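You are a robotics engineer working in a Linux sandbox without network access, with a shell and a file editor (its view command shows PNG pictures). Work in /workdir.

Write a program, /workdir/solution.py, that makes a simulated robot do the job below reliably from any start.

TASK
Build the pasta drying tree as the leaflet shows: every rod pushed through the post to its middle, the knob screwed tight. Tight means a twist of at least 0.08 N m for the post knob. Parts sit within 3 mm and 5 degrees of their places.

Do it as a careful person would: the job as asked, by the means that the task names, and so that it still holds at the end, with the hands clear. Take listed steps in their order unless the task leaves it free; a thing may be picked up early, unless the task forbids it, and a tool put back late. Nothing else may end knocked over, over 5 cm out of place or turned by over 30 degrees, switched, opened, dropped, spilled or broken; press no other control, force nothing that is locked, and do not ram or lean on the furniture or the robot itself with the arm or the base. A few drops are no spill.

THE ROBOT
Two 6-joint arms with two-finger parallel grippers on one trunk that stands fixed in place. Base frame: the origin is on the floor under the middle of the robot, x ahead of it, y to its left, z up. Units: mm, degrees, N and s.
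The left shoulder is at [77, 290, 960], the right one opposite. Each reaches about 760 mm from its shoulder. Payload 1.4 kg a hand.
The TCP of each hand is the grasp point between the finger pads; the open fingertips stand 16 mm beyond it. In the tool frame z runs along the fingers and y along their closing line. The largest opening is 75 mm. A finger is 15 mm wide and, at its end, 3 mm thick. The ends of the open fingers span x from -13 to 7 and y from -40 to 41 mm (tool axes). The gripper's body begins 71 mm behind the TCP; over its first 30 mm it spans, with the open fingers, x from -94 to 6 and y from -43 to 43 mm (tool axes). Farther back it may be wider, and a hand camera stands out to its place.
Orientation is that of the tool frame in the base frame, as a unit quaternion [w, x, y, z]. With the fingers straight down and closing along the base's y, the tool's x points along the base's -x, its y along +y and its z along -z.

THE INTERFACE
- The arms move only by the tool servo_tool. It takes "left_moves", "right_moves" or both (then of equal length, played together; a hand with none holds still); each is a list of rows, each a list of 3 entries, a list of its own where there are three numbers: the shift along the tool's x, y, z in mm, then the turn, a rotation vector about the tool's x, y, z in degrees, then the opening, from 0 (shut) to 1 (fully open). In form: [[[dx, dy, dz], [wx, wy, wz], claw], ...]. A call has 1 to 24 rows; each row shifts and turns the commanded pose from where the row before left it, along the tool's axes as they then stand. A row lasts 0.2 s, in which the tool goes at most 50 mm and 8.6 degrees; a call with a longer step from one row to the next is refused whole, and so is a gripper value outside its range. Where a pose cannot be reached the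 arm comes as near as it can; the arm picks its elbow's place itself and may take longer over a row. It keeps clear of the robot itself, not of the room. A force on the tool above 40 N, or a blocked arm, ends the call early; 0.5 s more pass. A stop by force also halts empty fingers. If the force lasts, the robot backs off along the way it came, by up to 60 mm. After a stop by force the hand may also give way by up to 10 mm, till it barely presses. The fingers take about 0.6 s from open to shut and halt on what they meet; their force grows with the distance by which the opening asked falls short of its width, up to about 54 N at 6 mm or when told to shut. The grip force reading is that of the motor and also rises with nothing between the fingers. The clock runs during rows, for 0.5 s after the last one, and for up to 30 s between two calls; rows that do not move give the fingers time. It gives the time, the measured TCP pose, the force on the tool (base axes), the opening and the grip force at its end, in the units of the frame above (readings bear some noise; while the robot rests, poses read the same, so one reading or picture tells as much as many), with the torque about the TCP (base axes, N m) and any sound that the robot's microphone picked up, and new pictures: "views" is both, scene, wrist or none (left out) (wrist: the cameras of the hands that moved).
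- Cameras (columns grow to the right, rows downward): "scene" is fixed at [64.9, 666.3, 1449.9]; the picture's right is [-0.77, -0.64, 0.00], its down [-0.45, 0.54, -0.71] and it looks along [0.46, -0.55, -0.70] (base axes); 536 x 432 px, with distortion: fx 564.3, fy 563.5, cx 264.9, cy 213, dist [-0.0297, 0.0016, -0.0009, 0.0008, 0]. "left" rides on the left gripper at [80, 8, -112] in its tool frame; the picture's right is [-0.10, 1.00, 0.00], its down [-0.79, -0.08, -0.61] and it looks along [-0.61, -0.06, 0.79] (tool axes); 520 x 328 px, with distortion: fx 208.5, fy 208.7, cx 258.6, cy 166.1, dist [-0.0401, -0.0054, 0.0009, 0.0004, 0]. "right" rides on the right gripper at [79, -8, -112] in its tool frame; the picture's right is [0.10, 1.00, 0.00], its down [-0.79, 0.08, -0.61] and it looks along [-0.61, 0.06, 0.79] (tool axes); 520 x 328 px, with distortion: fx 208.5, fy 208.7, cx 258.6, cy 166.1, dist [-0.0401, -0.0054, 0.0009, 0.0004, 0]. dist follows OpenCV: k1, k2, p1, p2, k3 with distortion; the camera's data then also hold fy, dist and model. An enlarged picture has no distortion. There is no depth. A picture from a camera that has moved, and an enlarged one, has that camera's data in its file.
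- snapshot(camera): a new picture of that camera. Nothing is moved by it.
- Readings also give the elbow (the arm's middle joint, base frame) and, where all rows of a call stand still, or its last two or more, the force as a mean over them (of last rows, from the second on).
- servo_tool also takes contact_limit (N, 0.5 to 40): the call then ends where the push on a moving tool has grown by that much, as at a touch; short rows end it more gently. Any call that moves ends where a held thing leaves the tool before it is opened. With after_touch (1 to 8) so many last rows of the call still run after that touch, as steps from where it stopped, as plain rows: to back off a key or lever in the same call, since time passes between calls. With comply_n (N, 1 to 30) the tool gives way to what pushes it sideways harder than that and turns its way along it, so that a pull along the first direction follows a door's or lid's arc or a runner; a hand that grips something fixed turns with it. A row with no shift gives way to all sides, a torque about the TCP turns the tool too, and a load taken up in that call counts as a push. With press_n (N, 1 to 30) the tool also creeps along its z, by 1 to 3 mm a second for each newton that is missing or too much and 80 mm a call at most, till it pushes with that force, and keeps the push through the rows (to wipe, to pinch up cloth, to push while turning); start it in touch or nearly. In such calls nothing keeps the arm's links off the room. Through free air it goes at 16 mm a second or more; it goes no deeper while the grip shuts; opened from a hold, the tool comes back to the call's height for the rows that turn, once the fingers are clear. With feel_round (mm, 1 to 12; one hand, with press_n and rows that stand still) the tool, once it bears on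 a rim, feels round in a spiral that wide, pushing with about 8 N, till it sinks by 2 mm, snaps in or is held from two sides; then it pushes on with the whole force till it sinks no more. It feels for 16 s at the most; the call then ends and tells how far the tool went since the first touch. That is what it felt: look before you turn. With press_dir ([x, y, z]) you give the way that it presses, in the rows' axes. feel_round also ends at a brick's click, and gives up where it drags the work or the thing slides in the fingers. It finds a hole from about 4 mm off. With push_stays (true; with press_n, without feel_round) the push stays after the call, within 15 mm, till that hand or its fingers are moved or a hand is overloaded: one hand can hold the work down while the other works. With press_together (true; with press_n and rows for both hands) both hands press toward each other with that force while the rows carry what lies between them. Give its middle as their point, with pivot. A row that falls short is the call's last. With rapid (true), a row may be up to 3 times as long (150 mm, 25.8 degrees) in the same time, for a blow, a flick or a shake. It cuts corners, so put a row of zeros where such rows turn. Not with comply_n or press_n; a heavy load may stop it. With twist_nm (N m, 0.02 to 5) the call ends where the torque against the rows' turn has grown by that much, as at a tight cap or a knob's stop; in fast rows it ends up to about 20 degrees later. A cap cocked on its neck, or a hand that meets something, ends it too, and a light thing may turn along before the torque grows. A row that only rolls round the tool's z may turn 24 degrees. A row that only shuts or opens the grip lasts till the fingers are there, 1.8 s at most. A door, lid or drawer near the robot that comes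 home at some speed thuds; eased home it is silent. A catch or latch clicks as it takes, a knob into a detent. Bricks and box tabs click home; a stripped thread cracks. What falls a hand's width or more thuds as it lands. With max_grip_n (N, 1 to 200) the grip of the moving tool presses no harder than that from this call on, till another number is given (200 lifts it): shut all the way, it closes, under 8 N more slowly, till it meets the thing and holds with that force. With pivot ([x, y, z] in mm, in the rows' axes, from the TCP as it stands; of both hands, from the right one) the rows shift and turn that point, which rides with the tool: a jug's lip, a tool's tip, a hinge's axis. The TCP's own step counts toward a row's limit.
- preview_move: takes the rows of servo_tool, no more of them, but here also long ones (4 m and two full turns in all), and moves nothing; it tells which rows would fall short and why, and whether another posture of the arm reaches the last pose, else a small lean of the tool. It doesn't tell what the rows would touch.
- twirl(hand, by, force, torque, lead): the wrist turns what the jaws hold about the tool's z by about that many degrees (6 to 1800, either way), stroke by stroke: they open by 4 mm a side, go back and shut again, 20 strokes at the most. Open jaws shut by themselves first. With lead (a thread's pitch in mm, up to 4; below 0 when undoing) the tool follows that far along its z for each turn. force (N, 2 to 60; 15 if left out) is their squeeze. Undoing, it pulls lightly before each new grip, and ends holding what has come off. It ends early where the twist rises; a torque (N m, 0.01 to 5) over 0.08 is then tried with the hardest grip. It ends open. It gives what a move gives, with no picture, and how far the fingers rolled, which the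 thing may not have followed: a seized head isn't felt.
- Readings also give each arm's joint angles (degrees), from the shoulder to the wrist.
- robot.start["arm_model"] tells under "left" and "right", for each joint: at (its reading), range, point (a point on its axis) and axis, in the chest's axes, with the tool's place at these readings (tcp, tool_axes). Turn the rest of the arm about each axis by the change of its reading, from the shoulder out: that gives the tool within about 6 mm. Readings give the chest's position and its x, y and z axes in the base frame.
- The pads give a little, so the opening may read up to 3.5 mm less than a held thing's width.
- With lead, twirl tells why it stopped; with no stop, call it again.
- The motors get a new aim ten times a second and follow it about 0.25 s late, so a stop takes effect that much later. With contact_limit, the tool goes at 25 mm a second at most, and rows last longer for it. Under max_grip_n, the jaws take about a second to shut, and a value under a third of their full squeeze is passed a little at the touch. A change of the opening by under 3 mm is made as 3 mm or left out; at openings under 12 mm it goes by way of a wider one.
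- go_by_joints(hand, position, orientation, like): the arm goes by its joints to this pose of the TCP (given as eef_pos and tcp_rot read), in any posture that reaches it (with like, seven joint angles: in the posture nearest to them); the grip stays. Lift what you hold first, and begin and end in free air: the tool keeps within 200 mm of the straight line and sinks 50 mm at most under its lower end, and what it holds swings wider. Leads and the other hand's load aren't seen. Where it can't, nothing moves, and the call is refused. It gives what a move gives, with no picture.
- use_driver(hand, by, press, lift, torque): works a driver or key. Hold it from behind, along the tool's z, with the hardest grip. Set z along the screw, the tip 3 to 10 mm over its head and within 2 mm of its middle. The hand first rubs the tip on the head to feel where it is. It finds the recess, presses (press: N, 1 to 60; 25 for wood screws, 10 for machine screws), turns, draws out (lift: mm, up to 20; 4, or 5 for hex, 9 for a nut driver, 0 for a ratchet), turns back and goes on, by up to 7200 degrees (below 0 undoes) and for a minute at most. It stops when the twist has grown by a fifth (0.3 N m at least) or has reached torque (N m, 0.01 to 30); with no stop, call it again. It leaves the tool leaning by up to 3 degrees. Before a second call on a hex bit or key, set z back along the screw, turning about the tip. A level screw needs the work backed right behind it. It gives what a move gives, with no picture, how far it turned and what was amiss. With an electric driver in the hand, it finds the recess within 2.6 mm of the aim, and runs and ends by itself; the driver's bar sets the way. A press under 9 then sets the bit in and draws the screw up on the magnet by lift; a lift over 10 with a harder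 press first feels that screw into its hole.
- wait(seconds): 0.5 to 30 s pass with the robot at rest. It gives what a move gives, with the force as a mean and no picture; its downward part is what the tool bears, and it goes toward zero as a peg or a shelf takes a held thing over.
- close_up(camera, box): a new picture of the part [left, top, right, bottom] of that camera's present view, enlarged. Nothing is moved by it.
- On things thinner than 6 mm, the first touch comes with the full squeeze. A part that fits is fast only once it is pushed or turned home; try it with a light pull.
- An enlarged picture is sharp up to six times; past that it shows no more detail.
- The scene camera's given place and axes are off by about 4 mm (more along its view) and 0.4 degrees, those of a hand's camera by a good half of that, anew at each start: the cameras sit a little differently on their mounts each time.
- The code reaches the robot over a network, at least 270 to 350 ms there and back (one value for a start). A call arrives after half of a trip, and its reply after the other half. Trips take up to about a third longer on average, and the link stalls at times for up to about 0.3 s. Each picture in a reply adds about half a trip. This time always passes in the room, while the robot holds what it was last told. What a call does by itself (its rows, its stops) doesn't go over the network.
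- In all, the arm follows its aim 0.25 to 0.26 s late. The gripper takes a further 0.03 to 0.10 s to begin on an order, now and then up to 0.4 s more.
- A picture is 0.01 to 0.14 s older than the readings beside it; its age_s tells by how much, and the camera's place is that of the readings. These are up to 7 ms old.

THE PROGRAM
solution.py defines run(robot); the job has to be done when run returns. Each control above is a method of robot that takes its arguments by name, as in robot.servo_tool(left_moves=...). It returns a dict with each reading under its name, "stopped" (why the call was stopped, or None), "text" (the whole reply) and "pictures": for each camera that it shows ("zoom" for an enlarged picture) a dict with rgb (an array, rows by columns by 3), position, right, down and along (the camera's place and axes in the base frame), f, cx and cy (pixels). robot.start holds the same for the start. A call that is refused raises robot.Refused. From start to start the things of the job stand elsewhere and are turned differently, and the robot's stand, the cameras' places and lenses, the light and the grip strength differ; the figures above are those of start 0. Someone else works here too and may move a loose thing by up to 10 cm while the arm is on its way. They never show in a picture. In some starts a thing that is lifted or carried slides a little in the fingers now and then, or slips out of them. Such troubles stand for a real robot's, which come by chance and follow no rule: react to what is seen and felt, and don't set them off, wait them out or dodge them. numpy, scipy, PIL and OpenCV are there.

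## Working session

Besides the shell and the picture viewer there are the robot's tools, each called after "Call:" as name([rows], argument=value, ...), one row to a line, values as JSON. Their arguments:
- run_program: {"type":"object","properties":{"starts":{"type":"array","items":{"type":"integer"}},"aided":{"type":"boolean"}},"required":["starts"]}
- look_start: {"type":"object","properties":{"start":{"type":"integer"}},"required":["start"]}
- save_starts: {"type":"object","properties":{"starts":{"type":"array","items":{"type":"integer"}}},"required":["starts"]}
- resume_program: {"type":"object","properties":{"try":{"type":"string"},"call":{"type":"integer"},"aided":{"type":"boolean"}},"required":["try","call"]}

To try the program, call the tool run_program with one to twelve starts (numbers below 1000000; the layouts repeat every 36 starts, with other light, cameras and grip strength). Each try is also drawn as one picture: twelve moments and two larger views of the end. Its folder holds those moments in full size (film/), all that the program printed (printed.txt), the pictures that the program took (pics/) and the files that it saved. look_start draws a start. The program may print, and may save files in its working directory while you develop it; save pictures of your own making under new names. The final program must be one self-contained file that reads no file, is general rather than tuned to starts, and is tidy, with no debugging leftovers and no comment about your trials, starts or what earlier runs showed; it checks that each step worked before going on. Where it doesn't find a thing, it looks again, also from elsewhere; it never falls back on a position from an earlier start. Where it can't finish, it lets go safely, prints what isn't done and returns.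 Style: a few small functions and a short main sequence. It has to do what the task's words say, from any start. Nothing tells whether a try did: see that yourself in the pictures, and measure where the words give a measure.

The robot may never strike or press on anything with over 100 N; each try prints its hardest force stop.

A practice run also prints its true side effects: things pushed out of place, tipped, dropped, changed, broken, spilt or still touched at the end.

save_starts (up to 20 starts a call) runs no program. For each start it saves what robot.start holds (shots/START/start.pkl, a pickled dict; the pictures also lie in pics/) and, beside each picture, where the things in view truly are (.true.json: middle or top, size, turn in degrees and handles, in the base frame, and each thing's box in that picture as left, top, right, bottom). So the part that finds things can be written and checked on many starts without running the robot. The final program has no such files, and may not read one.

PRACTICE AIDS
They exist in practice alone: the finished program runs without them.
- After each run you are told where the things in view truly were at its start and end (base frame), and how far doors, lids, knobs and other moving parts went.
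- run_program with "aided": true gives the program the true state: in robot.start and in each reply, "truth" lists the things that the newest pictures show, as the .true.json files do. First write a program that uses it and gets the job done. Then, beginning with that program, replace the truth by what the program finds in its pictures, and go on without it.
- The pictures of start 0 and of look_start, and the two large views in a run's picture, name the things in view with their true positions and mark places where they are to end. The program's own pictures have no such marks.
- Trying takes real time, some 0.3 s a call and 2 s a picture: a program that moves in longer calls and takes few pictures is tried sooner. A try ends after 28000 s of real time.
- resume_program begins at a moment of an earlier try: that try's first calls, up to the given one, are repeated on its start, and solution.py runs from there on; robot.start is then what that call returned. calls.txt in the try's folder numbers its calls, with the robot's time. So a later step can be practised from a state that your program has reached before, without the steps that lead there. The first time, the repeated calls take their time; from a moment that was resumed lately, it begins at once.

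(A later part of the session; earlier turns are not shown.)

```bash
cd /workdir; ls -la . src dev old | head -120; wc -l src/*; cat src/m1_geom.py
```

```text
.:
total 96
drwxr-xr-x  9 agent agent  4096 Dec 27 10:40 .
drwxr-xr-x 22 root  root   4096 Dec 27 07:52 ..
drwxr-xr-x  2 agent agent  4096 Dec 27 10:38 dev
drwxr-xr-x  2 agent agent  4096 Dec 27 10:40 old
drwxr-xr-x  2 agent agent  4096 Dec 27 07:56 pics
drwxr-xr-x 39 agent agent  4096 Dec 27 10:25 runs
drwxr-xr-x 22 agent agent  4096 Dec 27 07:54 shots
-rw-r--r--  1 agent agent 54360 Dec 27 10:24 solution.py
drwxr-xr-x  2 agent agent  4096 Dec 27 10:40 src
drwxr-xr-x  3 agent agent  4096 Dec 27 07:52 start0
-rw-r--r--  1 agent agent  1155 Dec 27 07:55 survey.py

dev:
total 312
drwxr-xr-x 2 agent agent  4096 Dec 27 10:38 .
drwxr-xr-x 9 agent agent  4096 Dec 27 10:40 ..
-rw-r--r-- 1 agent agent  1879 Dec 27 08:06 base0.py
-rw-r--r-- 1 agent agent  1749 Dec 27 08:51 c1.py
-rw-r--r-- 1 agent agent 33908 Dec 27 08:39 cal5.pkl
-rw-r--r-- 1 agent agent   855 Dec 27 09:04 draw.py
-rw-r--r-- 1 agent agent  1497 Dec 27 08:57 e1.py
-rw-r--r-- 1 agent agent  1003 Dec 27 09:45 e10.py
-rw-r--r-- 1 agent agent  1029 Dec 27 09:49 e11.py
-rw-r--r-- 1 agent agent  1865 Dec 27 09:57 e12.py
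-rw-r--r-- 1 agent agent  1709 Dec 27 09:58 e13.py
-rw-r--r-- 1 agent agent  2297 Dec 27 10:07 e14.py
-rw-r--r-- 1 agent agent  1548 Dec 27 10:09 e15.py
-rw-r--r-- 1 agent agent  1769 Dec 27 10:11 e16.py
-rw-r--r-- 1 agent agent   476 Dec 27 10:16 e17.py
-rw-r--r-- 1 agent agent  1801 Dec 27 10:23 e18.py
-rw-r--r-- 1 agent agent  2041 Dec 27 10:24 e19.py
-rw-r--r-- 1 agent agent   327 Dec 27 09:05 e2.py
-rw-r--r-- 1 agent agent  1567 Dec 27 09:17 e3.py
-rw-r--r-- 1 agent agent  1106 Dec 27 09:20 e4.py
-rw-r--r-- 1 agent agent  1049 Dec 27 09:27 e5.py
-rw-r--r-- 1 agent agent  1254 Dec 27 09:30 e6.py
-rw-r--r-- 1 agent agent  1956 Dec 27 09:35 e7.py
-rw-r--r-- 1 agent agent  1433 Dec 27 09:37 e8.py
-rw-r--r-- 1 agent agent  1403 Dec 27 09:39 e9.py
-rw-r--r-- 1 agent agent   905 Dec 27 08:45 f1.py
-rw-r--r-- 1 agent agent   523 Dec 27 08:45 f2.py
-rw-r--r-- 1 agent agent   575 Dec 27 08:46 f3.py
-rw-r--r-- 1 agent agent  1028 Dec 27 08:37 g1.py
-rw-r--r-- 1 agent agent  2755 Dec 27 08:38 g2.py
-rw-r--r-- 1 agent agent  2289 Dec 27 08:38 g3.py
-rw-r--r-- 1 agent agent  1531 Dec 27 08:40 g4.py
-rw-r--r-- 1 agent agent  1126 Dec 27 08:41 g5.py
-rw-r--r-- 1 agent agent  2701 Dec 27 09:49 harness.py
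-rw-r--r-- 1 agent agent  1504 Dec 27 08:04 kin.py
-rw-r--r-- 1 agent agent  2731 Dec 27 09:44 lib.py
-rwxr-xr-x 1 agent agent   276 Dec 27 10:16 mk.sh
-rw-r--r-- 1 agent agent   848 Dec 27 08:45 plot.py
-rw-r--r-- 1 agent agent  3538 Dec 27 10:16 rod1.py
-rw-r--r-- 1 agent agent   405 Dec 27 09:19 see.py
-rw-r--r-- 1 agent agent   712 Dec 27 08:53 t1.py
-rw-r--r-- 1 agent agent  2643 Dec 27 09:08 t10.py
-rw-r--r-- 1 agent agent   664 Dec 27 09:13 t11.py
-rw-r--r-- 1 agent agent   651 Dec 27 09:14 t12.py
-rw-r--r-- 1 agent agent   690 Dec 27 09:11 t13.py
-rw-r--r-- 1 agent agent   427 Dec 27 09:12 t14.py
-rw-r--r-- 1 agent agent  1889 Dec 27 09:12 t15.py
-rw-r--r-- 1 agent agent   742 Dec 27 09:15 t16.py
-rw-r--r-- 1 agent agent   301 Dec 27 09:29 t17.py
-rw-r--r-- 1 agent agent   961 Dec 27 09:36 t18.py
-rw-r--r-- 1 agent agent   300 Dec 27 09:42 t19.py
-rw-r--r-- 1 agent agent   581 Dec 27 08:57 t2.py
-rw-r--r-- 1 agent agent   530 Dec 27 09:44 t20.py
-rw-r--r-- 1 agent agent  1717 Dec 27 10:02 t21.py
-rw-r--r-- 1 agent agent  1201 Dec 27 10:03 t22.py
-rw-r--r-- 1 agent agent   611 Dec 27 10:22 t23.py
-rw-r--r-- 1 agent agent   729 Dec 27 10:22 t24.py
-rw-r--r-- 1 agent agent   769 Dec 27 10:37 t25.py
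-rw-r--r-- 1 agent agent   890 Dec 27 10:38 t26.py
-rw-r--r-- 1 agent agent   868 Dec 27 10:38 t27.py
-rw-r--r-- 1 agent agent   744 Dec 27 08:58 t3.py
-rw-r--r-- 1 agent agent  2392 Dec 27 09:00 t4.py
-rw-r--r-- 1 agent agent   707 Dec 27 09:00 t5.py
-rw-r--r-- 1 agent agent   224 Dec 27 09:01 t6.py
-rw-r--r-- 1 agent agent  1357 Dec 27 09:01 t7.py
-rw-r--r-- 1 agent agent  2327 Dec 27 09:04 t8.py
-rw-r--r-- 1 agent agent   540 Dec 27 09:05 t9.py
-rw-r--r-- 1 agent agent  1044 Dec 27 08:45 util.py
-rw-r--r-- 1 agent agent  5713 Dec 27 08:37 vis0.py

old:
total 64
drwxr-xr-x 2 agent agent  4096 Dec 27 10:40 .
drwxr-xr-x 9 agent agent  4096 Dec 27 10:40 ..
-rw-r--r-- 1 agent agent 10296 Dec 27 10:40 m1_geom.py
-rw-r--r-- 1 agent agent 10686 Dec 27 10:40 m2_vision.py
-rw-r--r-- 1 agent agent 10035 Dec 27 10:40 m3_arm.py
-rw-r--r-- 1 agent agent 10927 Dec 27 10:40 m4_cell.py
-rw-r--r-- 1 agent agent  3981 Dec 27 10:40 m5_hands.py
-rw-r--r-- 1 agent agent  2838 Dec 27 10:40 m6_fit.py

src:
total 68
drwxr-xr-x 2 agent agent  4096 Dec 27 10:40 .
drwxr-xr-x 9 agent agent  4096 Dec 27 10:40 ..
-rw-r--r-- 1 agent agent 10491 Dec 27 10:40 m1_geom.py
-rw-r--r-- 1 agent agent 10819 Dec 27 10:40 m2_vision.py
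-rw-r--r-- 1 agent agent 10897 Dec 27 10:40 m3_arm.py
-rw-r--r-- 1 agent agent 13725 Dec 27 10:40 m4_cell.py
-rw-r--r-- 1 agent agent  5702 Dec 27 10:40 m5_see.py
  271 src/m1_geom.py
  216 src/m2_vision.py
  223 src/m3_arm.py
  276 src/m4_cell.py
  121 src/m5_see.py
 1107 total
"""Builds the pasta drying tree: two feet, the post, eight rods and the knob.

Poses are 4 x 4 matrices in the base frame; units are mm, degrees, N and s.
Parts are measured by fitting their known outlines to edges in the pictures.
"""
import contextlib
import copy
import itertools

import cv2
import numpy as np
from numpy.linalg import inv, norm
from scipy.optimize import least_squares
from scipy.spatial.distance import cdist
from scipy.spatial.transform import Rotation


class Trouble(Exception):
    """A step did not work."""


class Missing(Trouble):
    """A part is not where it was last seen."""

    def __init__(self, part):
        super().__init__(f"the {part.name} is not where it was")
        self.part = part


# ---------------------------------------------------------------- frames

X, Y, Z = np.eye(3)


def shift(*p):
    T = np.eye(4)
    T[:3, 3] = p[0] if len(p) == 1 else p
    return T


def turn(axis, degrees):
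    """A turn about an axis; an array of angles gives an array of poses."""
    vector = np.multiply.outer(np.radians(degrees), np.asarray(axis, float))
    T = np.zeros(vector.shape[:-1] + (4, 4)) + np.eye(4)
    T[..., :3, :3] = cv2.Rodrigues(vector)[0] if vector.ndim == 1 else Rotation.from_rotvec(vector).as_matrix()
    return T


def twist(v):
    return shift(v[:3]) @ turn(v[3:6], 1)


def untwist(T):
    return np.r_[T[:3, 3], Rotation.from_matrix(T[:3, :3]).as_rotvec(degrees=True)]


def between(A, B, part):
    """The pose part of the way from A to B."""
    return A @ twist(part * untwist(inv(A) @ B))


def frame(origin, x, z):
    """The pose with this origin and z axis whose x axis is nearest to x."""
    T = shift(origin)
    y = unit(np.cross(z, x))
    T[:3, :3] = np.column_stack([np.cross(y, unit(z)), y, unit(z)])
    return T


def apply(T, points):
    return np.asarray(points) @ T[:3, :3].T + T[:3, 3]


def unit(v):
    return v / np.maximum(norm(v, axis=-1, keepdims=True), 1e-9)


def heading(v):
    return np.degrees(np.arctan2(v[1], v[0]))


def wrap(degrees, period=360):
    return (degrees + period / 2) % period - period / 2


def ramp(x, low, high):
    return np.clip((x - low) / (high - low), 0, 1)


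def grid(*axes):
    return np.array(list(itertools.product(*axes)), float)


# ---------------------------------------------------------------- the kit

TABLE_Z, BOARD_Z = 740, 752
RACK_Y = (-195, -235, -275, -315, -355, 275, 315, 355)
RACK = [shift(0, y, 13) @ turn(Y, 90) for y in RACK_Y]     # rods, in the board's frame
CRADLE = frame([138, 143, 22], Z, -Y)                      # the post, in the board's frame
POST_R, POST_TOP, TENON = 18, 290, 22                      # the post's origin is at its shoulder
ROUNDING = 1                                               # of the wood's edges
HOLES = [shift(0, 0, 130 + 20 * i) @ turn(Z, a) @ turn(Y, 90)
         for i, a in enumerate((0, 90, 45, 135, 22.5, 112.5, 67.5, 157.5))]
ROD_R, ROD_END, ROD_RING = 5, 140, 26
KNOB = [(12, 0), (12, 13)], [(11, 13.5), (17, 20), (17, 29), (15, 32.5), (8, 38)]   # radius and height

# An outline is a table with a row for each edge point: place, tangent (anticlockwise
# round the thing as the eye sees it), the kind of edge, and whether the eye can see it.
WOOD, PALE, DARK, BLUE, CREASE, GREY = range(6)


def edges(points, tangents, kind, seen=True):
    n = len(points)
    return np.column_stack([points, np.broadcast_to(tangents, (n, 3)),
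                            np.broadcast_to(kind, n), np.broadcast_to(seen, n)])


def moved(T, outline):
    return np.column_stack([apply(T, outline[:, :3]), outline[:, 3:6] @ T[:3, :3].T, outline[:, 6:]])


def seen_at(T, shape):
    """The outline of a shape that has the pose T in the eye's frame."""
    return moved(T, shape(inv(T)[:3, 3]))


def line(a, b, n):
    return np.linspace(a, b, n + 2)[1:-1]


def circle(n):
    t = np.arange(n) * 2 * np.pi / n
    return np.column_stack([np.cos(t), np.sin(t), 0 * t])


def ridge(points, n1, n2, eye, kind, radius=0):
    """The edge, rounded to a radius, between two faces with the normals n1 and n2."""
    a, b = ((unit(eye - points) * n).sum(1, keepdims=True) for n in (n1, n2))
    front, back = np.maximum(a, b)[:, 0], np.minimum(a, b)[:, 0]
    bulge = unit(np.where(a * b > 0, n1 + n2, n1 * np.abs(b) + n2 * np.abs(a)))
    return edges(points + radius * (bulge - n1 - n2), np.cross(n1, n2) * np.sign(a - b),
                 np.where(back > 0, CREASE, kind), (front > .1) & ((back < 0) | (back > .15)))


def flanks(r, z0, z1, n, eye, kind):
    """The two sides of a cylinder along z."""
    spread = np.degrees(np.arccos(min(1, r / norm(eye[:2]))))
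    feet = [(s, r * turn(Z, heading(eye) + s * spread)[:3, 0]) for s in (1, -1)]
    return np.vstack([edges(line(p + z0 * Z, p + z1 * Z, n), s * Z, kind) for s, p in feet])


def block(low, high, counts, eye, kind):
    corner, out = np.array([low, high], float), []
    for (k, i, j), a, b in itertools.product(((0, 1, 2), (1, 2, 0), (2, 0, 1)), (0, 1), (0, 1)):
        ends = corner.copy()
        ends[:, i], ends[:, j] = corner[a, i], corner[b, j]
        out.append(ridge(line(*ends, counts[k]), np.eye(3)[i] * (2 * a - 1),
                         np.eye(3)[j] * (2 * b - 1), eye, kind, ROUNDING))
    return np.vstack(out)


def only(outline, keep):
    outline[:, 7] *= keep
    return outline


def behind_block(points, eye, low, high):
    """Whether a block lies between each point and the eye."""
    ray = eye - points
    a, b = ((np.array(corner) - points) / np.where(np.abs(ray) < 1e-6, 1e-6, ray) for corner in (low, high))
    return np.maximum(np.minimum(a, b).max(1), 0) < np.maximum(a, b).min(1)


def behind_balls(points, eye, balls):
    """Whether one of the balls lies between each point and the eye."""
    ray, reach = unit(points - eye), norm(points - eye, axis=1)
    along = np.clip(ray @ (balls[:, :3] - eye).T, 0, reach[:, None] - 6)
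    square = ((balls[:, :3] - eye) ** 2).sum(1) - 2 * along * (ray @ (balls[:, :3] - eye).T) + along ** 2
    return (square < balls[:, 3] ** 2).any(1)


def turned_shape(profiles, eye, n, kind):
    """The outline of convex bodies turned about z."""
    to_eye = inv(frame(eye, X + .3 * Y + .1 * Z, -eye))

    def flat(points):
        local = apply(to_eye, points)
        return np.float32(local[:, :2] / local[:, 2:] * 1e3)

    bodies = [np.vstack([r * circle(48) + z * Z for r, z in profile]) for profile in profiles]
    hulls = [b[cv2.convexHull(flat(b), clockwise=True, returnPoints=False)[:, 0]] for b in bodies]
    out = []
    for hull in hulls:
        side = np.roll(hull, -1, 0) - hull
        run = np.r_[0, np.cumsum(norm(np.roll(flat(hull), -1, 0) - flat(hull), axis=1))]
        k, part = np.divmod(np.interp(np.arange(n) / n * run[-1], run, np.arange(len(run))), 1)
        points = hull[k.astype(int)] + part[:, None] * side[k.astype(int)]
        others = [flat(h) for h in hulls if h is not hull]
        free = [all(cv2.pointPolygonTest(h, tuple(p.tolist()), False) < 0 for h in others) for p in flat(points)]
        out.append(edges(points, unit(side[k.astype(int)]), kind, free))
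    return np.vstack(out)


def fingers_shape(eye):
    """The open fingers in the tool's frame, as the hand's own camera sees them."""
    sides = [([-5.2, 37.5, 14.9], [-43.3, 37.5, -40.5]), ([8.4, 43.9, -15.4], [7.2, 40.8, 7]),
             ([9.2, 58.4, -52.4], [8.4, 43.9, -15.4])]
    return np.vstack([edges(line(a, b, 10) * [1, s, 1], s * unit(np.subtract(b, a)) * [1, s, 1], GREY)
                      for a, b in sides for s in (1, -1)])


def knob_shape(eye):
    return turned_shape(KNOB, eye, 40, WOOD)


def board_shape(eye):
    plate = block([-170, -400, -12], [170, 400, 0], (14, 36, 0), eye, BLUE)
    rods = [moved(T, rod_shape(apply(inv(T), eye), 12)) for T in RACK]
    post = moved(CRADLE, post_shape(apply(inv(CRADLE), eye), 16, 4))
    return np.vstack([only(plate, plate[:, 6] == BLUE), post] + rods)


def foot_shape(eye, notch_up):
    """A foot along x, about its middle."""
    out = []
    for low, high in ((-110, -22.4), (22.4, 110)):
        b = block([low, -22, -12], [high, 22, 12], (14, 7, 2), eye, WOOD)
        at_notch = np.abs(b[:, 0]) < 23.5
        b[at_notch, 6] = CREASE
        out.append(only(b, ~at_notch | notch_up & (b[:, 2] > 10.9)))
    top = 0 if notch_up else 12
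    u, v = (12.4, 8.4) if notch_up else (8.4, 12.4)
    for s in (1, -1):
        out.append(ridge(line([-22, 22 * s, top], [22, 22 * s, top], 6), Z, s * Y, eye, WOOD, ROUNDING))
        out.append(edges(line([s * u, -v, top], [s * u, v, top], 5), s * Y, DARK, eye[2] > top))
        out.append(edges(line([-u, s * v, top], [u, s * v, top], 5), -s * X, DARK, eye[2] > top))
    out = np.vstack(out)
    return only(out, ~(behind_block(out[:, :3], eye, [-109, -21, -11], [-23.5, 21, 11])
                       | behind_block(out[:, :3], eye, [23.5, -21, -11], [109, 21, 11])))


def post_shape(eye, along=50, round_hole=12):
    out = [flanks(POST_R, 0, POST_TOP, along, eye, WOOD)]
    c = circle(2 * round_hole)
    for z, up in ((0, -Z), (POST_TOP, Z)):
        rim = ridge(POST_R * c + z * Z, c, up, eye, WOOD, ROUNDING)
        out.append(only(rim, rim[:, 6] == WOOD))
    c = circle(round_hole)
    mouth = 5.27 * c + np.outer(np.sqrt(POST_R ** 2 - (5.27 * c[:, 1]) ** 2), Z)
    normal = mouth * [0, 1, 1] / POST_R
    for hole, flip in itertools.product(HOLES, (0, 180)):
        T = hole @ turn(X, flip)
        facing = (unit(apply(inv(T), eye) - mouth) * normal).sum(1)
        out.append(moved(T, edges(mouth, np.cross(normal, c), DARK, facing > .25)))
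    tenon = block([-12, -8, -TENON], [12, 8, 0], (round_hole // 2,) * 3, eye, WOOD)
    ray = eye - tenon[:, :3]
    at_shoulder = tenon[:, :2] - ray[:, :2] * tenon[:, 2:3] / ray[:, 2:]
    out.append(only(tenon, (tenon[:, 2] < -.5) & ((eye[2] < 0) | (norm(at_shoulder, axis=1) > POST_R + 1))))
    return np.vstack(out)


def rod_shape(eye, along=70):
    """A rod along z, about its middle."""
    c, out = circle(max(6, along // 4)), [flanks(ROD_R, 2 - ROD_END, ROD_END - 2, along, eye, PALE)]
    for s in (1, -1):
        tip = ridge(3.2 * c + s * ROD_END * Z, unit(c + s * Z), s * Z, eye, PALE)
        out.append(only(tip, tip[:, 6] == PALE))
    for ring, s in itertools.product((ROD_RING, -ROD_RING), (1, -1)):
        points = ROD_R * c + (ring + s) * Z
        out.append(edges(points, np.cross(c, s * Z), DARK, (unit(eye - points) * c).sum(1) > .45))
    return np.vstack(out)
```

```bash
cd /workdir; cat src/m2_vision.py
```

```text
# ---------------------------------------------------------------- pictures

class View:
    """A picture, its camera's pose, and soft maps of the colours that matter."""

    def __init__(self, picture, pose, balance, zoom=1):
        self.pose, self.zoom = pose, zoom
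        self.focal = np.array([picture["f"], picture.get("fy", picture["f"])])
        self.centre = np.array([picture["cx"], picture["cy"]])
        self.dist = picture.get("dist", np.zeros(5))
        self.size = np.array(picture["rgb"].shape[1::-1])
        rgb = cv2.GaussianBlur(np.float32(picture["rgb"] * balance), (0, 0), .7) + 3
        robot = cv2.morphologyEx(np.float32(classes(rgb)[..., 3]), cv2.MORPH_OPEN, np.ones((5, 5)))
        self.layers = np.dstack([rgb, robot])

    def pixel(self, local):
        """Pixels of points given in the camera's frame."""
        x, y = (local[..., i] / np.maximum(local[..., 2], 1e-3) for i in (0, 1))
        k1, k2, p1, p2 = self.dist[:4]
        r = np.minimum(x * x + y * y, 3.2)
        g = 1 + k1 * r + k2 * r * r
        return np.stack([x * g + 2 * p1 * x * y + p2 * (r + 2 * x * x),
                         y * g + p1 * (r + 2 * y * y) + 2 * p2 * x * y], -1) * self.focal + self.centre

    def project(self, points):
        return self.pixel(apply(inv(self.pose), points))

    def shows(self, uv):
        return ((uv > 2) & (uv < self.size - 3)).all(-1)

    def box(self, points):
        """The part of the picture, in its own proportions, that holds these points."""
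        uv = np.clip(self.project(points), 0, self.size)
        half = self.size * np.clip((np.ptp(uv, axis=0) / self.size).max() + .04, 1 / 6, .98) / 2
        middle = np.clip((uv.min(0) + uv.max(0)) / 2, half, self.size - half)
        return np.r_[middle - half, middle + half].round(1).tolist()

    def sample(self, uv):
        flat = np.float32(np.clip(uv, -9, 999)).reshape(len(uv), -1, 2)
        return cv2.remap(self.layers, flat, None, cv2.INTER_LINEAR,
                         borderMode=cv2.BORDER_REPLICATE).reshape(uv.shape[:-1] + (4,))

    def colours(self, points):
        """Blue, wood and pale at these places; all zero where a place is hidden or out of view."""
        uv = self.project(points)
        return classes(self.sample(uv)[..., :3])[..., :3] * self.shows(uv)[..., None]


def camera_pose(picture):
    return frame(picture["position"], picture["right"], np.array(picture["along"]))


def classes(rgb):
    """How far each colour is that of the board, dark wood, pale wood and the robot."""
    warm, red = np.log(rgb[..., 0] / rgb[..., 2]), np.log(rgb[..., 0] / rgb[..., 1])
    blue, wood = ramp(-red, .12, .19), ramp(red, .19, .26)
    grey = (1 - blue) * ramp(-warm, -.12, -.02) * ramp(-rgb.mean(-1), -125, -105)
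    return np.stack([blue, wood, ramp(warm, .12, .27) * (1 - wood), grey], -1)


def white_balance(rgb):
    """Gains that give the board, the bluest large thing in the picture, its own colour."""
    c = cv2.blur(np.float32(rgb), (5, 5)).reshape(-1, 3) + 3
    c = c[c.mean(1) > 45]
    red = np.log(c[:, 0] / c[:, 1])
    board = np.median(c[red < np.percentile(red, 1) + .06], 0)
    return np.exp([-.24, 0, .18]) * board[1] / board


def common_shift(score, steps, normal, reach):
    """How far across itself each point of an outline moves when the whole is shifted onto the most edges."""
    ticks = np.linspace(-1.2 * reach, 1.2 * reach, 25)
    shifts = grid(ticks, ticks)
    votes = cv2.GaussianBlur(np.float32(np.minimum(score, 4)), (0, 1), max(1, reach / 8))
    index = np.clip(normal @ shifts.T - steps[0], 0, len(steps) - 1).round().astype(int)
    total = np.take_along_axis(votes, index, 1).sum(0) * np.exp(-.15 * (shifts ** 2).sum(1) / reach ** 2)
    return normal @ shifts[total.argmax()]


def find_edges(view, outline, reach):
    """For each outline point: the likeliest edge across it, the normal, a weight, and if it shows."""
    uv = view.pixel(outline[:, :3])
    tangent = unit(view.pixel(outline[:, :3] + .1 * outline[:, 3:6]) - uv)
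    normal = tangent[:, ::-1] * [-1, 1]
    steps = np.arange(-int(1.4 * reach) - 4, int(1.4 * reach) + 5.)
    across = uv[:, None] + steps[:, None] * normal[:, None]
    c = sum(view.sample(across + k * tangent[:, None]) for k in (-1.5, 0, 1.5)) / 3
    c, grey = c[..., :3], c[..., 3]
    slope, steps = norm(c[:, 4:-2] - c[:, 2:-4], axis=2), steps[3:-3]
    warm, light = np.log(c[..., 0] / c[..., 2]), np.log(c.sum(2))
    inner, outer = warm[:, 1:-5], warm[:, 5:-1]
    darker, clear = light[:, 5:-1] - light[:, 1:-5], 1 - grey[:, 6:]
    likely = np.choose(outline[:, 6:7].astype(int), [
        ramp(inner, -.15, .2) * ramp(inner - outer + np.abs(darker), 0, .15) * clear,
        ramp(inner, 0, .2) * ramp(inner - outer - darker, 0, .2) * clear,
        ramp(darker, .1, .4) * ramp(np.maximum(inner, outer), .1, .3),
        ramp(-inner, .1, .25) * ramp(outer - inner, .1, .4),
        .5 * ramp(np.minimum(inner, outer), .2, .4),
        grey[:, :-6] * clear])
    inside = (outline[:, 7] > 0) & (outline[:, 2] > 20) & view.shows(uv)
    peak = (slope >= np.roll(slope, 1, 1)) & (slope > np.roll(slope, -1, 1))
    score = peak * np.sqrt(slope) * likely * inside[:, None]
    middle, width = (common_shift(score, steps, normal, reach)[:, None], reach / 2) if reach > 4 else (0, reach)
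    score = (score * np.exp(-.5 * ((steps - middle) / width) ** 2))[:, 1:-1]
    rows, best = np.arange(len(uv)), score.argmax(1) + 1
    a, b, c = (slope[rows, best + k] for k in (-1, 0, 1))
    offset = steps[best] + np.clip(.5 * (a - c) / np.minimum(a - 2 * b + c, -1e-6), -.5, .5)
    hidden = grey[:, len(steps) // 2:len(steps) // 2 + 7].max(1) > .7
    weight = ramp(b * likely[rows, best], 4, 20) * (score.max(1) > 0)
    return uv + offset[:, None] * normal, normal, weight, inside & ~hidden


class Fit:
    """Parameters x that lay the things of a model on the edges in some views.

    model(x) lists (pose, shape) pairs, or (pose, shape, view, ...) for what only some views show.
    x is drawn to zero with the given spread; reaches say how far edges are sought in each round.
    """

    def __init__(self, views, model, spread, reaches):
        self.x = np.zeros(len(spread))
        prior = np.diag(1 / np.square(np.maximum(spread, 1e-3)))
        for reach in reaches:
            r, weight, shows, widths, J, self.owner = self.linearise(views, model, reach)
            step = np.zeros(len(spread))
            for scale in np.geomspace(widths / (1 if reach > 3 else 2), np.maximum(.6, widths / 8), 6):
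                w = weight / (1 + ((r + J @ step) / scale) ** 2) ** 2
                self.information = J.T @ (J * w[:, None]) + prior
                step = -np.linalg.solve(self.information, J.T @ (w * r) + prior @ self.x)
            self.x = self.x + step
        self.good = (weight > .2) & (np.abs(r + J @ step) < 1.2)
        self.count, self.shows = self.good.sum(), shows | self.good
        self.share = self.count / max(1, self.shows.sum())
        self.score = self.count - .3 * self.shows.sum()
        self.poses = [thing[0] for thing in model(self.x)]

    def linearise(self, views, model, reach):
        nudged = [model(self.x + d) for d in 1e-3 * np.eye(len(self.x))]
        out = []
        for view, (k, (pose, shape, *only_in)) in itertools.product(views, enumerate(model(self.x))):
            if only_in and view not in only_in:
                continue
            poses = inv(view.pose) @ np.array([pose] + [things[k][0] for things in nudged])
            outline = seen_at(poses[0], shape)
            keep = (outline[:, 7] > 0) & (outline[:, 2] > 20) & view.shows(view.pixel(outline[:, :3]))
            outline = outline[keep] if keep.any() else outline[:1]
            pixels = np.clip(reach * view.focal[0] / np.median(outline[:, 2]), 2, 50)
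            edge, normal, weight, shows = find_edges(view, outline, pixels)
            steps, blur = poses @ inv(poses[0]), np.hypot(.95, .3 * view.zoom)
            uv = view.pixel(outline[:, :3] @ steps[:, :3, :3].transpose(0, 2, 1) + steps[:, None, :3, 3])
            r = ((uv - edge) * normal).sum(-1) * (weight > 0) / blur
            ones = np.ones(len(weight), int)
            out.append((r[0], weight, shows, ones * pixels / blur, (r[1:] - r[0]).T / 1e-3, ones * k))
        return [np.concatenate(column) for column in zip(*out)]

    def support(self, *things):
        """How many edge points of these things were found, and how many are in view."""
        mine = np.isin(self.owner, things)
        return self.good[mine].sum(), self.shows[mine].sum()


CELL = 4
MAP_X, MAP_Y = np.arange(60, 800, CELL), np.arange(-640, 640, CELL)


def plan_view(view, z):
    """The picture's colour classes as a map of the level z."""
    return view.colours(np.stack(np.meshgrid(MAP_X, MAP_Y, z, indexing="ij"), -1)[:, :, 0])


def best_matches(plan, template, extent, yaws, count=1):
    """Poses at which a template (a function of x and y) agrees best with a map, best first."""
    ticks = np.arange(-extent, extent + 1, CELL)
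    cells = grid(ticks, ticks, [0])
    scores = []
    for yaw in yaws:
        kernel = template(*apply(turn(Z, -yaw), cells).T[:2]).reshape(len(ticks), len(ticks), -1)
        scores.append(sum(cv2.filter2D(np.float32(plan[..., c]), -1, np.float32(kernel[..., c]),
                                       borderType=cv2.BORDER_CONSTANT) for c in range(plan.shape[2])))
    scores, found = np.array(scores), []
    for _ in range(count):
        k, i, j = np.unravel_index(scores.argmax(), scores.shape)
        found.append(shift(MAP_X[i], MAP_Y[j], 0) @ turn(Z, yaws[k]))
        scores[:, max(0, i - 8):i + 9, max(0, j - 8):j + 9] = -np.inf
    return found


def board_template(x, y):
    inside = (np.abs(x) < 170) & (np.abs(y) < 400)
    rim = (np.abs(x) < 200) & (np.abs(y) < 430) & ~inside
    rod = (np.abs(x) < 140) & (np.abs(y[:, None] - RACK_Y).min(1) < 7)
    return np.column_stack([inside - 2. * rim - 2. * rod, 0 * x, 2. * rim + 3. * rod - inside])


def fit_board(view, guess, reaches):
    return Fit([view], lambda x: [(guess @ twist(x), board_shape)], [30, 30, 30, 4, 4, 4], reaches)


def sight_board(view, guess=None):
    """The board's pose as this view has it, or None."""
    def guesses():
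        if guess is not None:
            yield guess
        plan = plan_view(view, BOARD_Z + 8)
        flat = shift(BOARD_Z * Z) @ best_matches(plan, board_template, 440, np.arange(-12, 13, 2))[0]
        yield from (flat @ shift(x, y, 0) for x, y in grid((0, -15, 15), (0, -20, 20)))

    fits = []
    for T in guesses():
        fits.append(fit_board(view, T, (16, 10, 6, 4, 2)))
        if fits[-1].share > .8:
            break
    best = max(fits, key=lambda fit: fit.count)
    return best if best.count > 60 and best.share > .5 else None
```

```bash
cd /workdir; cat src/m3_arm.py
```

```text
# ---------------------------------------------------------------- the arms

JOINT_RANGE = np.array([(-146, 171), (-86, 116), (16, 173), (-86, 86), (4, 176), (-116, 116)])
DEAD_BAND = np.array([.3, .9, .55, .5, .4, .45])           # how far friction lets a joint trail
STIFFNESS = np.array([80, 80, 80, 10, 10, 10]) * np.radians(1)     # of the joints, in N m a degree
FLANGE = shift(166.3, 0, -44) @ turn(Y, 90)
FULL_OPEN = 75


def chain(a, b, radius, end_radius=None):
    """Balls (x, y, z, radius) that fill a rod from a to b."""
    ends = np.array([[*a, radius], [*b, end_radius or radius]], float)
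    return np.linspace(*ends, int(norm(ends[0, :3] - ends[1, :3]) / max(6, ends[:, 3].min())) + 2)


def carried(T, balls):
    out = np.einsum("...ij,nj->...ni", T[..., :3, :3], balls[:, :3]) + T[..., None, :3, 3]
    return np.concatenate([out, np.broadcast_to(balls[:, 3:], out.shape[:-1] + (1,))], -1)


def hand_pose(place, azimuth, pitch, roll=0):
    """The tool pointing that way and that far down; at no roll its camera hangs below it."""
    return shift(place) @ turn(Z, azimuth) @ turn(Y, 90 + pitch) @ turn(Z, roll)


UPPER_ARM = chain([0, 0, 60], [0, 0, 264], 42)
FOREARM = np.vstack([chain([0, 0, 0], [50, 0, 60], 42), chain([70, 0, 60], [245, 0, 60], 36)])
WRIST = np.vstack([chain([0, 0, 0], [74, 0, 50], 38), chain([74, 0, 0], [74, 0, 50], 38)])


def hand_balls(opening, side):
    balls = [chain([-44, 0, -160], [-44, 0, -105], 34), chain([0, 0, -126], [70, 6 * side, -122], 12),
             [[86, 8 * side, -120, 22]]]
    for s in (1, -1):
        y = s * opening / 2
        balls += [chain([-74, 23 * s, -84], [-14, 23 * s, -84], 24),
                  chain([-3, y + 2 * s, 10], [-6, y + 7 * s, -58], 7, 13),
                  chain([-16, y + 4 * s, -12], [-46, y + 7 * s, -48], 9, 14),
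                  chain([-30, y + 8 * s, -60], [-84, y + 5 * s, -66], 14)]
    return np.vstack(balls)


class Arm:
    """One arm with its hand and camera. Joint angles and poses are true ones, not as read."""

    def __init__(self, robot, name):
        self.robot, self.name, self.side = robot, name, 1 if name == "left" else -1
        self.base_as_read = shift(60, 300 * self.side, 960)
        self.base = self.usual_base = self.base_as_read     # pictures shift the base to suit the present posture
        self.doubt = 1                                      # of that shift: 1 after a long move, near 0 after a look
        self.offset = np.zeros(6)
        self.take_reading(robot.start)
        self.aim, self.goal, self.lead = self.as_read, self.q_read, np.zeros(6)
        self.rows, self.opening, self.holds, self.partner = [], FULL_OPEN, None, None
        self.press = None                                   # a point in the tool's frame and the force to exert there
        self.way_out = None                                 # a free pose that it can go straight back to
        picture = robot.start["pictures"][name]
        self.camera = self.camera_as_read = inv(self.as_read) @ camera_pose(picture)
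        self.balance = white_balance(picture["rgb"])
        self.wide = View(picture, np.eye(4), self.balance)

    def links(self, q):
        q, s = np.asarray(q, float).T, self.side
        upper = self.base @ turn(Z, -s * q[0]) @ shift(20, 0, 0) @ turn(Y, q[1])
        fore = upper @ shift(0, 0, 264) @ turn(Y, q[2] - 90)
        wrist = fore @ shift(245, 0, 60) @ turn(Y, q[3])
        return upper, fore, wrist, wrist @ shift(74, 0, 0) @ turn(Z, s * (q[4] - 90)) @ turn(X, -s * q[5]) @ FLANGE

    def fk(self, q):
        return self.links(q)[3]

    def ik(self, T):
        """The joint angles for a pose; not a number where it is too far."""
        hand = inv(self.base) @ T @ inv(FLANGE)
        swing = heading(hand[:3, 3])
        hand = turn(Z, -swing) @ hand
        pitch, yaw, roll = Rotation.from_matrix(hand[:3, :3]).as_euler("YZX", degrees=True)
        x, _, z = hand[:3, 3] - [20, 0, 0] - 74 * turn(Y, pitch)[:3, 0]
        a, b, c = 264, np.hypot(245, 60), np.hypot(x, z)
        if not 30 < c < a + b:
            return np.full(6, np.nan)
        lean = heading([z, x]) - np.degrees(np.arccos((a * a + c * c - b * b) / (2 * a * c)))
        bend = heading([245, 60]) + np.degrees(np.arccos((c * c - a * a - b * b) / (2 * a * b)))
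        return np.array([-self.side * swing, lean, bend, wrap(pitch - lean - bend + 90),
                         90 + self.side * yaw, -self.side * roll])

    def slack(self, q):
        """How far the joints are from the ends of their ranges."""
        read = np.nan_to_num(q, nan=999) - self.offset
        return np.minimum(read - JOINT_RANGE[:, 0], JOINT_RANGE[:, 1] - read).min(-1)

    def balls(self, q, opening=None, load=np.zeros((0, 4))):
        hand = np.vstack([hand_balls(self.opening if opening is None else opening, self.side), load])
        return np.concatenate([carried(T, b) for T, b in zip(self.links(q), (UPPER_ARM, FOREARM, WRIST, hand))], -2)

    @property
    def load(self):
        return carried(self.holds.lies, self.holds.balls) if self.holds else np.zeros((0, 4))

    def bulk(self):
        return self.balls(self.q, load=self.load)

    def take_reading(self, reply):
        w, x, y, z = reply[self.name + "_tcp_rot"]
        self.as_read = shift(reply[self.name + "_eef_pos"])
        self.as_read[:3, :3] = Rotation.from_quat([x, y, z, w]).as_matrix()
        self.q_read = self.ik(self.base @ inv(self.base_as_read) @ self.as_read)
        self.width = reply[self.name + "_width"]
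        self.force = np.array(reply[self.name + "_wrist_force"]) #dev

    @property
    def q(self):
        return self.q_read + self.offset

    @property
    def tool(self):
        return self.fk(self.q)

    def sag(self, q):
        """How far each joint has to be set off to bear what the hand holds, and to press as it should."""
        loads = [self.press] if self.press else []
        if self.holds:
            loads.append((apply(self.holds.lies, self.holds.balls[:, :3].mean(0)), self.holds.weight * Z))
        tools = self.fk(q + np.eye(7, 6))
        work = sum((tools @ [*point, 1])[:, :3] @ force for point, force in loads) + np.zeros(7)
        return np.degrees(work[:6] - work[6]) / 1000 / STIFFNESS

    def plan(self, path):
        """Adds rows that lead the joints along a path, each a dead band ahead of where it is wanted."""
        for q in np.asarray(path) - self.offset:
            self.lead = np.clip(self.lead + 6 * (q - self.goal), -DEAD_BAND, DEAD_BAND)
            aim = self.base_as_read @ inv(self.base) @ self.fk(q + self.lead + self.sag(q + self.offset))
            step = untwist(inv(self.aim) @ aim)
            count = int(max(norm(step[:3]) / 48, norm(step[3:]) / 8.3)) + 1
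            for left in range(count, 0, -1):
                step = untwist(inv(self.aim) @ aim) / left
                self.rows.append([step[:3].tolist(), step[3:].tolist(), self.opening / FULL_OPEN])
                self.aim = self.aim @ twist(step)
            self.doubt = min(1, self.doubt + np.abs(q - self.goal).max() / 60)
            self.goal = q

    def play(self, path, **options):
        self.plan(path)
        rows, self.rows, self.doubt = self.rows, [], max(self.doubt, .3)
        for first in range(0, len(rows), 24):
            reply = self.robot.servo_tool(**{self.name + "_moves": rows[first:first + 24]}, **options)
            self.take_reading(reply)
            self.partner.take_reading(reply)
            if reply["stopped"]:
                self.aim, self.goal, self.lead = self.as_read, self.q_read, np.zeros(6)
                self.confirm()
                raise Trouble(f"the {self.name} arm was stopped: {reply['stopped']}")

    def confirm(self):
        """States the commanded pose outright, for a long chain of steps drifts."""
        x, y, z, w = Rotation.from_matrix(self.aim[:3, :3]).as_quat()
        self.take_reading(self.robot.go_by_joints(hand=self.name, position=self.aim[:3, 3].tolist(),
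                                                  orientation=[w, x, y, z]))

    @property
    def wanted(self):
        return self.fk(self.goal + self.offset)

    def straight(self, poses, step):
        """Joint angles along straight lines through the poses, so many mm a row."""
        path = []
        for A, B in zip(poses, poses[1:]):
            move = untwist(inv(A) @ B)
            count = int(max(norm(move[:3]), 4 * norm(move[3:])) / step) + 1
            path += [self.ik(A @ twist(move * (k + 1) / count)) for k in range(count)]
        if self.slack(np.array(path)).min() < -1.5:
            raise Trouble(f"out of the {self.name} arm's reach")

    def glide(self, *poses, step=12, **options):
        path = self.straight([self.wanted, *poses], step)
        self.play(np.vstack([path, path[-1]]), **options)

    def settle(self, pose, tolerance):
        """Makes up for what friction kept the tool short of a pose."""
        for _ in range(3):
            if norm((pose - self.tool)[:3, 3]) > tolerance:
                self.glide(shift((pose - self.tool)[:3, 3] * .8) @ self.wanted)

    def close_in(self, end, run_up):
        """Comes to a pose from a run-up in the joints, so that each stops out of a steady motion."""
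        b = self.ik(end)
        out = np.linspace(self.goal + self.offset, b + run_up, 4)[1:]
        self.play(np.vstack([out, np.linspace(b + run_up, b, 6), b]))

    def run_up(self, start, end):
        step = self.ik(start) - self.ik(end)
        return np.copysign(np.maximum(np.abs(step), 1.2), step)

    def sweep(self, *stations):
        """Goes by the joints through the stations, easing in and out."""
        stations = [self.goal + self.offset, *stations]
        path = []
        for a, b in zip(stations, stations[1:]):
            count = int(np.abs(b - a).max() / 5) + 3
            path += [a + (b - a) * (1 - np.cos(np.pi * (k + 1) / count)) / 2 for k in range(count)]
        self.play(path + [path[-1]])

    def set_fingers(self, opening, **options):
        """Opens or shuts the fingers with the joints at ease, so that none of them jumps."""
        self.opening, self.goal, self.lead = opening, self.q_read, np.zeros(6)
        self.play([self.q] * 2, **options)

    def camera_at(self, q_read):
        return self.fk(q_read + self.offset) @ self.camera

    def look(self, at=None):
        """A picture; enlarged to just these points, if any are given."""
        pose = self.camera_at(self.q_read)
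        if at is None:
            picture = self.robot.snapshot(camera=self.name)["pictures"][self.name]
        else:
            picture = self.robot.close_up(camera=self.name, box=self.wide.box(apply(inv(pose), at)))["pictures"]["zoom"]
        view = View(picture, pose, self.balance, picture["f"] / self.wide.focal[0])
        view.arm, view.q_read = self, self.q_read
        return view
```

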